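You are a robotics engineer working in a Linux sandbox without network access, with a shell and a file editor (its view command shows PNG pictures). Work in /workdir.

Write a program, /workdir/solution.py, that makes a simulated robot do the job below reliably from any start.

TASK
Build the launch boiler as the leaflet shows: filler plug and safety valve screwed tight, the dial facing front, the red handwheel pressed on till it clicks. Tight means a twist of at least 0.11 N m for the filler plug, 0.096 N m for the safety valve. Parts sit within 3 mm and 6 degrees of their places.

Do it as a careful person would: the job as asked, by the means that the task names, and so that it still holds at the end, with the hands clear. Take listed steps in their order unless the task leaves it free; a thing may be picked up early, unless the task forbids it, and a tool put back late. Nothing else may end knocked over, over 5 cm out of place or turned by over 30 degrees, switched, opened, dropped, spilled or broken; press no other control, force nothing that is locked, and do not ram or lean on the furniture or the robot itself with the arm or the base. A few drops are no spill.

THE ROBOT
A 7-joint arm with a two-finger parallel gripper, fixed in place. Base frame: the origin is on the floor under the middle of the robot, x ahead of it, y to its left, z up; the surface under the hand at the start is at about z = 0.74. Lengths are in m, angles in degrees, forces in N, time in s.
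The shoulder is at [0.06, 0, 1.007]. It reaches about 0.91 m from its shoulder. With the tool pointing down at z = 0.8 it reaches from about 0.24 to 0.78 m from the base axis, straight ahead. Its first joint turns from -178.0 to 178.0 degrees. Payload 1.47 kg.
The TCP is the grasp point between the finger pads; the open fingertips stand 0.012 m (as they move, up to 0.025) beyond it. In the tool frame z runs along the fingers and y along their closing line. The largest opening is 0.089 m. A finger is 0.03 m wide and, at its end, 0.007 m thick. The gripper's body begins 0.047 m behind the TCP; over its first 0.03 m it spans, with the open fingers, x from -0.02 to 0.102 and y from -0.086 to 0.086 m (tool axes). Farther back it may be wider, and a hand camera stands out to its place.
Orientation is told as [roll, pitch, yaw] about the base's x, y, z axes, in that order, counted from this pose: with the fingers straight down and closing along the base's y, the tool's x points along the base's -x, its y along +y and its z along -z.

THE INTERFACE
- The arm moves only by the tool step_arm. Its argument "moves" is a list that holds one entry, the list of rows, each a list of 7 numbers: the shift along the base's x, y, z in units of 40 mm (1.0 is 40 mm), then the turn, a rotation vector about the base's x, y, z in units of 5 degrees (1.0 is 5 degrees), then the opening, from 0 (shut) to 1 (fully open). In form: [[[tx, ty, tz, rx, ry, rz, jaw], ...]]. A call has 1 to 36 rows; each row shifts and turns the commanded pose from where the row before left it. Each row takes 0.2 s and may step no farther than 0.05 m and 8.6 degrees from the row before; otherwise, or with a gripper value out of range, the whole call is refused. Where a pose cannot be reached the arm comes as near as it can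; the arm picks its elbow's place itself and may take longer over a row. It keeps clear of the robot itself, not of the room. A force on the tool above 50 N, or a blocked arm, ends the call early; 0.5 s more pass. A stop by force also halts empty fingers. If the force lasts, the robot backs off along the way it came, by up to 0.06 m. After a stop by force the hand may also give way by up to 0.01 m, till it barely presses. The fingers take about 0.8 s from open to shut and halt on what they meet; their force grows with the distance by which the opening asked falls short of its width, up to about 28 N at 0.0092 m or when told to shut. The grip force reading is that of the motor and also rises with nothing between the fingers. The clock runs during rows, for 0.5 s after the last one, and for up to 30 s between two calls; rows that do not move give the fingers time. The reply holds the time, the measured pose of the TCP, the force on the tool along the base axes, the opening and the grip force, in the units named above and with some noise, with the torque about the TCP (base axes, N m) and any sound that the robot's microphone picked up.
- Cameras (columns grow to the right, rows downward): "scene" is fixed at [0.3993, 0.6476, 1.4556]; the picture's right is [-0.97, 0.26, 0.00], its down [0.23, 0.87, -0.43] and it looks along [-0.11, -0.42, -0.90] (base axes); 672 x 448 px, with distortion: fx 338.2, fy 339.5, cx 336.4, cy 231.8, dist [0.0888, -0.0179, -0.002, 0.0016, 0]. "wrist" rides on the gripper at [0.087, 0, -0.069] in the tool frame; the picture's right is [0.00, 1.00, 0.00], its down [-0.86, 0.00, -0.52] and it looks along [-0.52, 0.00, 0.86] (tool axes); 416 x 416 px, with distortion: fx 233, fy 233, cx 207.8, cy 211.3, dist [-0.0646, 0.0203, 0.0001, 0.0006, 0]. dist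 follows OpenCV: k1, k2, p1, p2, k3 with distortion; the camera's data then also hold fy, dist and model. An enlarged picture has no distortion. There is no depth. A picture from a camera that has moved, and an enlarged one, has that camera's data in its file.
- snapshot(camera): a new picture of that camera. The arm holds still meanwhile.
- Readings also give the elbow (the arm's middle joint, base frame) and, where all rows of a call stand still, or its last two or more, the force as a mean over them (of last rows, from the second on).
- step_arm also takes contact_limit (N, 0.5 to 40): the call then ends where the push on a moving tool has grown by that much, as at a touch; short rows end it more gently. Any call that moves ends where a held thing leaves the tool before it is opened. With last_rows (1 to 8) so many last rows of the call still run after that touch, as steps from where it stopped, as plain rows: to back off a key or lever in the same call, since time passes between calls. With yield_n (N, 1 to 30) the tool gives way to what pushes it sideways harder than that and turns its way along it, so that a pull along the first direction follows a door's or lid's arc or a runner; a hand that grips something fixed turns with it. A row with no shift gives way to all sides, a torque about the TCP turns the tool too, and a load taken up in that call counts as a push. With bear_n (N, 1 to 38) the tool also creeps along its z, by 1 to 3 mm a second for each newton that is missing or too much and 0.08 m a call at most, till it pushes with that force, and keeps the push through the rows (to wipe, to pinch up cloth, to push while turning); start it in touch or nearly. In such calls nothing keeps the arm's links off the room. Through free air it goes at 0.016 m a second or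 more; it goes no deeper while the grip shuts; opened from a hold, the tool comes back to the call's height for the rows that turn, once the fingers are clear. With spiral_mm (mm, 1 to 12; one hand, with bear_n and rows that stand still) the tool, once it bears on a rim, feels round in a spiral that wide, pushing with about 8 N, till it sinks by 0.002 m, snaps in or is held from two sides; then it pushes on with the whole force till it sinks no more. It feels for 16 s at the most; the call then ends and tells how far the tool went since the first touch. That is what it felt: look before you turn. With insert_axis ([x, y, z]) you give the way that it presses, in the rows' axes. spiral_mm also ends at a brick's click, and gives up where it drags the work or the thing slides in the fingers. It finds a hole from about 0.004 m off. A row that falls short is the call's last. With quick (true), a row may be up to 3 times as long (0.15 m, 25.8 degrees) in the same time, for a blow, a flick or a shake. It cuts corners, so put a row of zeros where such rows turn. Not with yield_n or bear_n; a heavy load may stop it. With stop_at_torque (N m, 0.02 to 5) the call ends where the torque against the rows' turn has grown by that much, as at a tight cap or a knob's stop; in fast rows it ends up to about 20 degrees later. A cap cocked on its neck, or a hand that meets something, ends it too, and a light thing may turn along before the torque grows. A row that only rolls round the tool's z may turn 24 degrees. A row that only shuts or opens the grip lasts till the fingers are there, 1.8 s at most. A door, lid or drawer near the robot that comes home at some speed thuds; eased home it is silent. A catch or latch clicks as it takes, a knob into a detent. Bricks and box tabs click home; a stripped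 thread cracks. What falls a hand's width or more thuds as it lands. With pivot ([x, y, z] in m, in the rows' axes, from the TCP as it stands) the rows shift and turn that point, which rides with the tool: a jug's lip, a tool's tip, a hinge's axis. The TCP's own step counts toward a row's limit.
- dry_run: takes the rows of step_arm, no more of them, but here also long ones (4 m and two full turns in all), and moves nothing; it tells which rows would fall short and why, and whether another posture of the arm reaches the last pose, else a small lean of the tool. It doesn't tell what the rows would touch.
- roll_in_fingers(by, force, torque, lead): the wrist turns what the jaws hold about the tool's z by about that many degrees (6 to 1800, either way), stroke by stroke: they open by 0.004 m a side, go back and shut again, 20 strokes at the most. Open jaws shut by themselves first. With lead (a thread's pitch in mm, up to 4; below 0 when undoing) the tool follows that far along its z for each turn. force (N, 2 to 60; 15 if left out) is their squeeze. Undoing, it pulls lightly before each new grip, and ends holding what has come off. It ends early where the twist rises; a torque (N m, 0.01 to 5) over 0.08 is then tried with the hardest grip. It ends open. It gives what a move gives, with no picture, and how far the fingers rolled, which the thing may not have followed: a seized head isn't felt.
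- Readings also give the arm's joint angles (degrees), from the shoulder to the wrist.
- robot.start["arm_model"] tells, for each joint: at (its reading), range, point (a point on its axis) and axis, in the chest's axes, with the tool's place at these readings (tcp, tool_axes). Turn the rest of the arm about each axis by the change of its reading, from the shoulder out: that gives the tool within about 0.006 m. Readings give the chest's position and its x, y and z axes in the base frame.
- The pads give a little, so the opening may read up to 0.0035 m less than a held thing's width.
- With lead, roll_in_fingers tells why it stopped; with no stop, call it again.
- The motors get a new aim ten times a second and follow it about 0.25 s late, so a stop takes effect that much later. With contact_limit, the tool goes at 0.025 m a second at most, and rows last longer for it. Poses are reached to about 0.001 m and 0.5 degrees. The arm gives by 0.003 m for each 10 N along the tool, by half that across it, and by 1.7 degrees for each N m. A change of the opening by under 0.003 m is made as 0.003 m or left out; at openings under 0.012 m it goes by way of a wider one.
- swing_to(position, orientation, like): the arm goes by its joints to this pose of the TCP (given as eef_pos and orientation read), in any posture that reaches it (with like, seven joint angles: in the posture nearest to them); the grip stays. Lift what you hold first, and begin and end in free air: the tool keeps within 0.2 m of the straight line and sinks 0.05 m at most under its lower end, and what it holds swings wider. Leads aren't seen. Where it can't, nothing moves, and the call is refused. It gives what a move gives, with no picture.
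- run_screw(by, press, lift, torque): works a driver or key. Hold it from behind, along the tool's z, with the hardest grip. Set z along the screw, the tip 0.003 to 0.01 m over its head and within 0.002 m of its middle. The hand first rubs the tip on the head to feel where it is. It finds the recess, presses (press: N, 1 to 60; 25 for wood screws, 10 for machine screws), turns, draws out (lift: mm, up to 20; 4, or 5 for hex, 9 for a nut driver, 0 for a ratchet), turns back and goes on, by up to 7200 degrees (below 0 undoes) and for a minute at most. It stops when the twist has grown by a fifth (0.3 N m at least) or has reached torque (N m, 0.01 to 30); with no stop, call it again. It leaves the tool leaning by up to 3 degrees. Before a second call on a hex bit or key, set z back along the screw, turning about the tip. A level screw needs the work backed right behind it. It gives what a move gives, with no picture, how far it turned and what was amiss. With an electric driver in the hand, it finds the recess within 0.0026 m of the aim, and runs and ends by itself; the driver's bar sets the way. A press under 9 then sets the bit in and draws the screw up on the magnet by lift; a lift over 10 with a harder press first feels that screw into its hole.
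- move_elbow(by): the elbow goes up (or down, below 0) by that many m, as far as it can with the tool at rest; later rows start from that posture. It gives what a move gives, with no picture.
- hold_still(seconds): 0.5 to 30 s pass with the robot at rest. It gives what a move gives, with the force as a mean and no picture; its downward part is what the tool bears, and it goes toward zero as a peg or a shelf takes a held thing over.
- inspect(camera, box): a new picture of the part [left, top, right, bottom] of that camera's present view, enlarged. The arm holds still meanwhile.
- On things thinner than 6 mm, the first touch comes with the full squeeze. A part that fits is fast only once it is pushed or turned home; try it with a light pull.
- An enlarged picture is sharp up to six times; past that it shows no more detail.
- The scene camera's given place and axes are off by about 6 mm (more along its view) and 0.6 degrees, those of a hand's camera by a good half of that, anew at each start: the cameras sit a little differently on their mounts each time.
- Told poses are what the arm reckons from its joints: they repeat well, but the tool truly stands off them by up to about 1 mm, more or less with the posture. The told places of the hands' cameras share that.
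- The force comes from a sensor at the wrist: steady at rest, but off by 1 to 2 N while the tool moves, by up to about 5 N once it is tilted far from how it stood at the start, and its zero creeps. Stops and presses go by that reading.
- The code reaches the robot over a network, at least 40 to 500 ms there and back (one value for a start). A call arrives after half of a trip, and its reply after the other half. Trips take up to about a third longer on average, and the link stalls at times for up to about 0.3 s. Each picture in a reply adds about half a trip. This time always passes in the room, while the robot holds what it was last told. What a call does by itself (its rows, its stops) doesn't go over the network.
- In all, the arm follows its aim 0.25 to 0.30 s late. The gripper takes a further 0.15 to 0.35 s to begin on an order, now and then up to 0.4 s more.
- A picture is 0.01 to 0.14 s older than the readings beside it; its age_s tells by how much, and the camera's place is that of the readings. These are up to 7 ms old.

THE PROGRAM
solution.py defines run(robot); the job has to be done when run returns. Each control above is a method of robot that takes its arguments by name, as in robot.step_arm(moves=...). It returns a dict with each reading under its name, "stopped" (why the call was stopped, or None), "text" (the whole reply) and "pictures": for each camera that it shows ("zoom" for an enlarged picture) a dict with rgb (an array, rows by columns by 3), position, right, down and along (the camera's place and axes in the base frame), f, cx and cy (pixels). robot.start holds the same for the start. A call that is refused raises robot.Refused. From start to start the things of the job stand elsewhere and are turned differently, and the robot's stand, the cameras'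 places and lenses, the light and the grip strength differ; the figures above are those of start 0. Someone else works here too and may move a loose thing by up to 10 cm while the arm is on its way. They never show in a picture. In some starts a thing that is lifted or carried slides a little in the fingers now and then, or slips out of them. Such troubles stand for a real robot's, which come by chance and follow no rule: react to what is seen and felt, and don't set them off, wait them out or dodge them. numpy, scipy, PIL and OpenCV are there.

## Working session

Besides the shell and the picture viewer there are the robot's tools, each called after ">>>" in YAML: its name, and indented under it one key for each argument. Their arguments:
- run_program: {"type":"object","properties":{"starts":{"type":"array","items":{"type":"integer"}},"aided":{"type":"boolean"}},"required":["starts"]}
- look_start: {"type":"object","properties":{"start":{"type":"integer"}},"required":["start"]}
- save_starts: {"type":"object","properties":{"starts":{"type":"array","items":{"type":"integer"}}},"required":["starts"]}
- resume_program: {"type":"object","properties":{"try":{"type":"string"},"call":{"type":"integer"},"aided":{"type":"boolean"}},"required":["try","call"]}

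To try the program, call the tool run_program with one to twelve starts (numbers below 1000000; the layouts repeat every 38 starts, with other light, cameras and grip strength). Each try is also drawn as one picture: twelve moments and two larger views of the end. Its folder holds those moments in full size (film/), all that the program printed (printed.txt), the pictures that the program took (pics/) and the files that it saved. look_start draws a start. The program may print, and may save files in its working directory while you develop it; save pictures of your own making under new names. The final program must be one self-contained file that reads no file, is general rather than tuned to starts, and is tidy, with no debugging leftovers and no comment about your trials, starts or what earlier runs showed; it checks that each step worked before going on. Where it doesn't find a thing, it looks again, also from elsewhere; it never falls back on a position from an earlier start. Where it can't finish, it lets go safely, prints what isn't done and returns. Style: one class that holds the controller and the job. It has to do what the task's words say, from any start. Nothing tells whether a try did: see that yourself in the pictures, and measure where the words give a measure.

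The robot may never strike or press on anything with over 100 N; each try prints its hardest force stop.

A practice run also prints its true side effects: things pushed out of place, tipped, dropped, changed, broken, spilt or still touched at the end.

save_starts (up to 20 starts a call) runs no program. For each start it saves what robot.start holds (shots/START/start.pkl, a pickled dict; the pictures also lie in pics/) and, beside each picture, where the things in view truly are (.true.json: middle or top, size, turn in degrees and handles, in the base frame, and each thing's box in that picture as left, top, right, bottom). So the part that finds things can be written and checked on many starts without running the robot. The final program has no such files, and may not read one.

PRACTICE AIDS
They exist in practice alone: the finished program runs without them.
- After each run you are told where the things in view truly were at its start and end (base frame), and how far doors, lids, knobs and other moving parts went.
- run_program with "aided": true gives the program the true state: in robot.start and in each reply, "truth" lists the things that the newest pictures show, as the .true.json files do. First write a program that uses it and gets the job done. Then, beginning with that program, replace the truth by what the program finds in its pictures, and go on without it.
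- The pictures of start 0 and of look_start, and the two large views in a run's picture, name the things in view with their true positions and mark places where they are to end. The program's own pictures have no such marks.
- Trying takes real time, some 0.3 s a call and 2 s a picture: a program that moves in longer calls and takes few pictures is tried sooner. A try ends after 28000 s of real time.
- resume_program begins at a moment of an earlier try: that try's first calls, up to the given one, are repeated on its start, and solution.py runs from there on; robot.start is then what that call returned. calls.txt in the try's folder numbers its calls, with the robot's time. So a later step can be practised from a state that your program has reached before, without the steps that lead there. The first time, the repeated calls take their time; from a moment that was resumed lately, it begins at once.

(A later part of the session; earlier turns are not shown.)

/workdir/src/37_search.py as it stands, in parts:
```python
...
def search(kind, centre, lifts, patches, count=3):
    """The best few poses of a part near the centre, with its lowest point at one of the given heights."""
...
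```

```bash
cd /workdir && cat > st.py <<'E'
import re,sys,glob,collections,numpy as np
np.set_printoptions(precision=1,suppress=True,linewidth=200)
H=collections.defaultdict(list);S=collections.defaultdict(list);A=collections.defaultdict(list)
for run in sorted(sum((glob.glob('runs/%s_*'%a) for a in sys.argv[1:]),[])):
    f=glob.glob(run+'/log.txt') or [run+'/printed.txt']
    cur=[];
    for l in open(f[0]):
        m=re.search(r'== done (.*) cpu',l)
        if m:
            n=m.group(1)
            h=[(x,y) for x,y in cur if x in('seated','STUCK')]
            H[n].append('/'.join(('!' if x=='STUCK' else '')+y for x,y in h))
            S[n].append('/'.join(y for x,y in cur if x=='sits')); A[n].append(sum(float(y) for x,y in cur if x=='as'))
            cur=[]
        m=re.search(r'\] (seated|STUCK|sits) \(\S+ \S+ (\S+) ',l)
        if m: cur.append(m.groups())
        m=re.search(r'\] assembly \[\s*\S+\s+\S+\s+([-\d.]+)\s*\]',l)
        if m: cur.append(('as',m.group(1)))
for n in H: print('%-13s touch'%n,' '.join(H[n]),'| sits',' '.join(S[n]),'| dz %.1f'%np.median(A[n]))
E
python st.py 018; grep -h -E "EXTRA|\] roll|tight|press|heard" runs/018_*/printed.txt | cut -c1-150 | sed 's/the twist at the wrist rose to the torque asked for/TWIST/' | head -70
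```

```text
burner        touch 0.5 0.9 0.4 0.3 0.2 0.1 0.5 0.7 | sits 0.4 0.3 0.3 -0.2 0.2 0.2 0.9 0.2 | dz 0.2
wick 1        touch 0.6 0.0 0.3 1.0 0.4 0.8 -0.6 1.1 | sits -0.4 0.3 0.2 0.2 -0.2 0.1 0.4 -0.3 | dz 0.1
wick 2        touch 0.3 0.3 -0.2 0.1 -0.1 0.7 -0.5 0.1 | sits 0.2 0.3 -0.1 -0.1 0.2 0.2 0.2 0.7 | dz 0.3
saddle 1      touch -0.2 -1.1 0.2 0.2 0.1 0.1 -0.5 0.6 | sits -0.4 -0.2 -0.3 -0.4 -0.9 -0.2 -0.4 -0.3 | dz -0.2
saddle 2      touch -0.6 -0.0 -0.2 1.0 1.5 1.6 -0.6 0.8 | sits 0.3 -0.2 -0.3 -0.2 0.6 -0.3 -0.2 0.1 | dz -0.4
shield 1      touch 0.0 0.2 -0.2 !5.6/!5.4/!4.7/!4.9/-0.2 0.0 0.2 !2.9/1.6 0.7 | sits 0.1 0.2 0.2 0.2 0.3 0.1 0.1 -0.1 | dz 0.2
shield 2      touch -0.3 !6.8/!6.9/!3.7 0.2 !4.2/!4.4/!4.1 -0.1 -1.1 !2.0/1.8 0.6 | sits -0.1 -0.0 0.2 0.0 0.1 0.0 0.1 0.1 | dz 0.3
barrel        touch 0.3 0.3 0.5 0.0 -0.1 -0.2 0.3 1.0 | sits 0.0 0.3 0.6 -0.1 0.0 0.2 0.4 0.3 | dz 0.0
plug          touch 0.2 0.5 0.7 0.3 1.0 -0.4 -0.1 -0.7 | sits 0.3/0.6 -0.1/-0.3 -0.1/0.1 0.1/-0.8 0.9/1.9 0.3/-0.4 0.1/-0.7 -0.0/0.3 | dz -0.2
valve         touch 0.7 0.6 0.8 0.1 1.4 0.8 | sits 0.5/-0.4 0.2/0.5 -0.2/0.7 -0.2/-0.7 0.6/1.3 0.6/-0.2 | dz 0.2
dome          touch 1.0 -1.2 -0.1 0.1 1.3 1.0 | sits 0.6 -0.3 0.0/0.2 0.1 0.9 0.6 | dz -0.1
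dial          touch 0.9 1.0 0.8 0.3 1.7 !2.4/!1.9 | sits 0.7 0.4 -0.0 0.4 0.3 0.2 | dz -0.2
wheel         touch !-35.3/!-30.3 -33.1 -14.2 2.5 -29.6 -22.9 | sits 3.4/2.4/2.2 2.5/0.8 2.4/1.5 0.9 2.7/1.6 2.5/1.3 | dz 0.4
separator     touch -0.9 -0.8 0.3 0.3 0.5 -0.8 | sits -0.5 -0.6 0.0 -0.3 0.5 -0.6 | dz -0.2
separator top touch 0.5 0.4 -0.0 0.0 0.6 0.0 | sits 0.5 -0.2 0.7 -0.3 0.0 -0.2 | dz -0.2
bend          touch !12.6/!12.7/-0.7 0.5 !1.8/1.5 1.2 1.5 0.7 | sits 0.2 0.4 0.3 0.3 0.4 -0.2 | dz -0.1
funnel        touch !2.1/!2.0 1.4 !2.1/1.7 1.1 !2.0/!2.4 !2.3/!2.6 | sits 0.9 0.4 1.0 0.5 0.8 0.8 | dz -0.5
funnel top    touch -1.6 -0.9 -0.8 -0.8 -1.6 -0.6 | sits -1.6 -0.6 -1.1 -0.7 -1.2 -0.7 | dz 1.6
[487 993s p95] roll (-0.9 1.3 1.7 | 0.0 -0.2 120.8) 48.3 TWIST 1057.0 
[491 997s p96] tight True True
[540 1168s p104] roll (-0.9 -0.3 3.9 | -0.3 -0.3 116.7) 45.8 TWIST 1058.0 
[544 1173s p105] tight True True
[666 1442s p125] press 12 2.305044885224106 [-1.  -1.9 11.2] False
[667 1445s p125] press 18 -5.208767837357527 [-1.7 -2.3 13.7] False
[668 1447s p125] press 25 -23.108767837357618 [-4.3 -4.2 21.6] False
[669 1450s p125] press 33 -35.30876783735755 [-5.5 -6.9 32.5] False
[698 1498s p129] press 12 -26.641856833443626 [ 0.2 -2.8  7. ] False
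[699 1501s p129] press 18 -29.53188045186687 [-2.3 -3.4 17. ] False
[700 1503s p129] press 25 -30.050943770894037 [-5.  -4.6 24.3] False
[701 1506s p129] press 33 -30.250943770894082 [-7.2 -7.7 31.9] False
[490 906s p93] roll (-0.1 0.9 1.9 | 0.4 -0.1 120.1) 58.6 TWIST 1063.0 
[494 910s p94] tight True True
[543 1062s p102] roll (0.7 0.4 4.1 | -1.1 0.7 117.2) 41.4 TWIST 1073.0 
[547 1066s p103] tight True True
[700 1386s p130] press 12 4.508876481029574 [-0.4 -1.1 10.8] False
[701 1388s p130] press 18 0.8715922029508647 [-1.8 -2.  15.2] False
[702 1391s p130] press 25 -19.046819551643352 [ 0.1 -1.5 15.5] False
[703 1393s p130] heard  snap
[703 1393s p130] press 33 -33.146819551643375 [-3.8 -6.2 31.2] True
[484 1007s p96] roll (-1.6 -0.3 2.0 | -0.7 0.3 118.6) 35.8 TWIST 1068.0 
[488 1012s p97] tight True True
[539 1184s p107] roll (-0.6 -0.2 1.8 | 0.3 1.0 115.2) 28.8 TWIST 1073.0 
[543 1188s p108] tight True True
[700 1531s p134] press 12 2.409444419069928 [-2.  -1.9 12. ] False
[701 1534s p134] press 18 -0.08391523351031083 [-4.  -3.6 17.8] False
[702 1536s p134] heard  snap
[702 1536s p134] press 25 -14.183915233510334 [-4.9 -4.8 18.5] True
[678 1514s p118] roll (-0.8 -0.3 2.6 | -0.1 -0.0 119.5) 37.0 TWIST 1068.0 
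[682 1519s p119] tight True True
[732 1705s p127] roll (-1.0 -1.0 4.3 | -0.5 -0.1 117.4) 28.5 TWIST 1052.0 
[736 1710s p128] tight True True
[863 2016s p150] press 12 4.196982348570032 [-1.4 -1.4 11.6] False
[864 2018s p150] heard  snap
[864 2018s p150] press 18 2.5051937695640163 [-4.9 -4.3 18.7] True
[508 936s p109] roll (0.0 -0.1 4.6 | -0.6 -0.2 117.9) 38.5 TWIST 1070.0 
[512 940s p110] tight True True
[565 1108s p118] roll (1.1 0.3 3.7 | -0.2 -0.1 116.8) 35.0 TWIST 1070.0 
[569 1112s p119] tight True True
[693 1371s p139] press 12 3.4736228039045045 [-1.7 -1.5 11.5] False
[694 1373s p139] press 18 -6.626377196095518 [-2.6 -2.7 13.1] False
[695 1375s p139] heard  snap
[695 1375s p139] press 25 -29.626524031834606 [-2.6 -1.8 14. ] True
[505 940s p105] roll (-1.4 -0.2 1.2 | -1.2 -0.7 119.4) 77.1 TWIST 1069.0 
[506 952s p105] EXTRA 0.15 TWIST 1.0 [-0.05, -0.04, 0.0] 
[507 964s p105] EXTRA 0.2 TWIST 1.0 [-0.04, -0.07, -0.02] 
[508 977s p105] EXTRA 0.25 TWIST 16.0 [-0.03, -0.06, -0.01] 
[509 998s p105] EXTRA 0.3 None 200.0 [-0.03, -0.02, 0.0] 
[510 1017s p105] EXTRA 0.4 None 200.0 [-0.05, -0.07, 0.0] 
[514 1021s p106] tight True True
[536 985s p108] roll (0.1 -0.2 0.6 | 0.8 -0.7 117.5) 28.3 TWIST 1068.0 
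[540 989s p109] tight True True
[542 1121s p112] roll (0.2 0.8 2.3 | -0.6 -0.2 120.5) 47.9 TWIST 1074.0 
[546 1125s p113] tight True True
[595 1292s p123] roll (-0.4 0.8 2.8 | -0.9 -0.2 118.2) 42.5 TWIST 1073.0 
[599 1296s p124] tight True True
[740 1578s p148] press 12 3.8759546597694907 [-2.2 -2.9 12.3] False
[741 1580s p148] press 18 -6.623507120630961 [-1.9 -1.1 13.5] False
[742 1583s p148] heard  snap
[742 1583s p148] press 25 -22.925783421446113 [-2.2 -1.6 14.5] True
[812 1717s p161] heard  thud
```

```bash
cd /workdir && grep -h -E "SLID|slipped|missed|no longer|gone|turned in|not in sight|slid too|does not|did not" runs/018_start{23,25,0,5,2,20,33}/printed.txt | cut -c1-190 | sed 's/in hand //' | head -50
```

```text
the burner slipped out of the fingers
[129 264s p37] s0.52 (0.1 -0.1 0.0 | 0.2 -0.7 -0.2) slid s0.89 (-0.3 0.0 3.1 | -0.1 -0.1 0.1) i0.88 o0.17 SLID
[166 349s p44] s0.44 (-0.0 0.1 -0.0 | -0.0 -0.0 0.0) slid s0.95 (-0.1 0.1 -1.1 | -0.2 0.0 -0.0) i0.01 o0.00 SLID
[241 524s p58] s0.82 (-0.1 -0.1 -0.0 | -0.2 0.6 -0.1) slid s0.96 (-0.8 -0.1 -0.2 | -0.5 -0.2 -0.1) i0.96 o0.64 SLID
[282 611s p65] s0.76 (-0.0 0.1 0.0 | 0.5 0.2 0.2) slid s0.91 (-0.5 0.1 -0.6 | 0.6 0.4 0.1) i0.96 o0.39 SLID
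the shield 1 did not go in
[844 1984s p147] s0.83 (-0.2 0.1 -0.1 | 0.1 0.0 0.0) slid s0.92 (-0.1 0.1 -1.6 | 0.3 -1.7 0.0) i0.83 o0.04 SLID
[973 2268s p170] s0.64 (-0.0 -0.3 -0.0 | -0.3 -0.0 0.1) slid s0.84 (-0.1 -0.4 0.3 | -0.3 -3.7 -0.0) i0.73 o0.00 SLID
[536 1002s p115] s0.70 (-0.0 0.1 -0.0 | 0.2 0.3 0.0) slid s0.79 (-0.3 0.2 -0.7 | 0.2 -1.7 0.0) i0.87 o0.43 SLID
[180 345s p46] s0.84 (-0.0 0.0 -0.0 | 0.1 0.1 -0.0) slid s0.94 (0.1 0.0 -0.2 | 0.1 1.6 0.0) i0.17 o0.09 SLID
[515 1062s p101] s0.72 (-0.0 -0.1 -0.0 | -0.2 0.1 0.1) slid s0.82 (-0.1 -0.0 -0.6 | -0.2 -1.4 0.1) i0.84 o0.46 SLID
[676 1465s p126] s0.40 (0.0 -0.1 0.0 | -0.0 0.0 -0.0) slid s0.61 (-0.4 0.0 -4.7 | 0.0 -10.8 0.0) i0.00 o0.00 SLID
the separator top slipped out of the fingers
[859 1856s p158] s0.66 (-0.0 0.3 -0.0 | -0.1 -0.0 0.1) slid s0.79 (0.1 -0.7 0.9 | 0.2 -10.8 0.3) i0.73 o0.00 SLID
[932 1983s p171] s0.77 (0.1 -0.1 -0.3 | -0.1 -0.3 -0.0) slid s0.84 (-0.5 -0.1 -1.1 | -0.2 0.7 -0.0) i0.96 o0.08 SLID
[209 391s p51] s0.37 (-0.0 -0.0 0.0 | 0.1 -0.3 -0.0) slid s0.87 (0.1 -0.1 4.2 | 0.0 -0.5 -0.1) i0.90 o0.47 SLID
[374 692s p81] s0.64 (0.1 -0.0 -0.2 | 0.3 0.0 -0.2) slid s0.71 (0.2 -0.1 -0.7 | 0.3 -0.3 -0.1) i0.83 o0.00 SLID
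[420 790s p88] s0.73 (0.0 -0.0 0.0 | -0.1 -0.1 -0.0) slid s1.00 (0.9 -0.2 1.9 | 0.2 0.9 0.0) i0.96 o0.08 SLID
the plug slipped out of the fingers
the plug is no longer there
[567 1185s p118] s0.34 (-0.0 -0.0 -0.0 | -0.0 0.1 -0.0) slid s0.62 (-0.2 0.0 2.5 | -0.0 -0.5 0.0) i0.86 o0.42 SLID
[676 1462s p138] s0.75 (0.0 0.1 0.0 | 0.0 -0.0 0.0) slid s0.82 (0.0 0.0 0.6 | 0.1 -0.7 0.1) i0.84 o0.85 SLID
the separator top slipped out of the fingers
[889 1871s p176] s0.65 (-0.0 0.3 -0.0 | 0.1 -0.1 0.0) slid s0.75 (-0.2 0.3 0.6 | 0.3 -3.3 0.0) i0.80 o0.00 SLID
[996 2064s p194] s0.71 (-0.1 0.1 -0.5 | 0.0 0.8 0.3) slid s0.82 (0.3 0.1 -0.8 | 0.0 1.6 0.4) i0.86 o0.00 SLID
[94 143s p30] s0.64 (-0.3 0.0 -0.2 | -0.0 0.8 -0.1) slid s0.81 (-1.6 0.1 0.1 | -0.0 -0.3 0.0) i0.76 o0.06 SLID
[131 214s p37] s0.59 (0.1 -0.1 0.1 | -0.0 0.0 -0.0) slid s0.88 (0.3 -0.0 0.7 | -0.0 1.1 -0.0) i0.01 o0.01 SLID
[330 565s p72] s0.89 (-0.0 0.1 -0.0 | 0.2 0.0 -0.1) slid s0.98 (-0.0 0.0 0.0 | 0.2 1.8 -0.1) i0.60 o0.60 SLID
[412 696s p83] s0.65 (0.1 0.0 -0.0 | 0.2 -0.0 0.0) slid s0.72 (0.5 0.0 -0.2 | 0.2 -0.1 0.0) i0.85 o0.00 SLID
[593 1199s p113] s0.52 (-0.0 0.0 0.0 | 0.0 0.0 -0.0) slid s0.69 (0.6 -0.0 2.6 | -0.0 -4.8 -0.0) i0.11 o0.00 SLID
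the saddle 1 slipped out of the fingers
[248 489s p58] s0.88 (-0.2 0.0 -0.5 | -0.0 -1.1 -0.0) slid s0.99 (-0.5 0.0 -0.9 | -0.1 -0.0 0.1) i0.95 o0.12 SLID
[457 898s p93] s0.50 (-0.1 -0.0 -0.1 | -0.1 -0.0 -0.0) slid s0.90 (-0.8 0.2 -0.2 | -0.2 -0.9 -0.0) i0.98 o0.55 SLID
[509 1072s p102] s0.47 (0.0 -0.1 0.0 | 0.1 -0.1 -0.0) slid s0.79 (0.0 -0.0 0.9 | 0.2 -2.1 0.0) i0.87 o0.47 SLID
[735 1608s p141] s0.59 (0.0 0.0 0.1 | -0.0 -0.7 -0.0) slid s0.94 (-0.7 0.1 3.3 | -0.0 0.0 -0.0) i0.62 o0.11 SLID
[815 1765s p155] s0.57 (0.0 0.4 0.0 | 0.1 0.0 -0.1) slid s0.83 (-0.1 0.5 -0.4 | 0.1 -2.7 -0.0) i0.72 o0.00 SLID
[129 219s p37] s0.49 (-0.0 0.4 0.0 | -0.1 0.0 -0.0) slid s0.94 (-0.2 0.1 -1.8 | 0.0 0.1 -0.0) i0.04 o0.00 SLID
[170 301s p46] s0.80 (-0.1 0.2 -0.1 | -0.0 -0.1 -0.0) slid s0.89 (0.0 0.1 -0.7 | -0.0 1.2 -0.0) i0.03 o0.00 SLID
[272 468s p66] s0.76 (-0.0 -0.1 -0.0 | 0.1 0.0 -0.0) slid s0.89 (-0.4 -0.1 -0.4 | 0.5 3.7 -0.1) i0.94 o0.27 SLID
[276 472s p68] s0.78 (-0.0 0.0 -0.0 | 0.3 0.1 -0.1) slid s0.96 (-0.7 0.1 -2.4 | 0.1 -3.2 -0.2) i0.91 o0.23 SLID
[470 824s p98] s0.85 (-0.2 0.0 -0.1 | 0.0 -0.1 0.0) slid s0.96 (-1.1 -0.1 0.7 | -0.1 1.1 0.0) i0.98 o0.44 SLID
the fingers missed the valve
the fingers missed the valve
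the fingers missed the valve
[612 1281s p128] s0.63 (0.1 -0.1 -0.0 | -0.0 -0.3 -0.0) slid s0.74 (0.8 -0.0 3.3 | 0.0 -2.6 -0.0) i0.70 o0.28 SLID
the valve does not sit in its place
```

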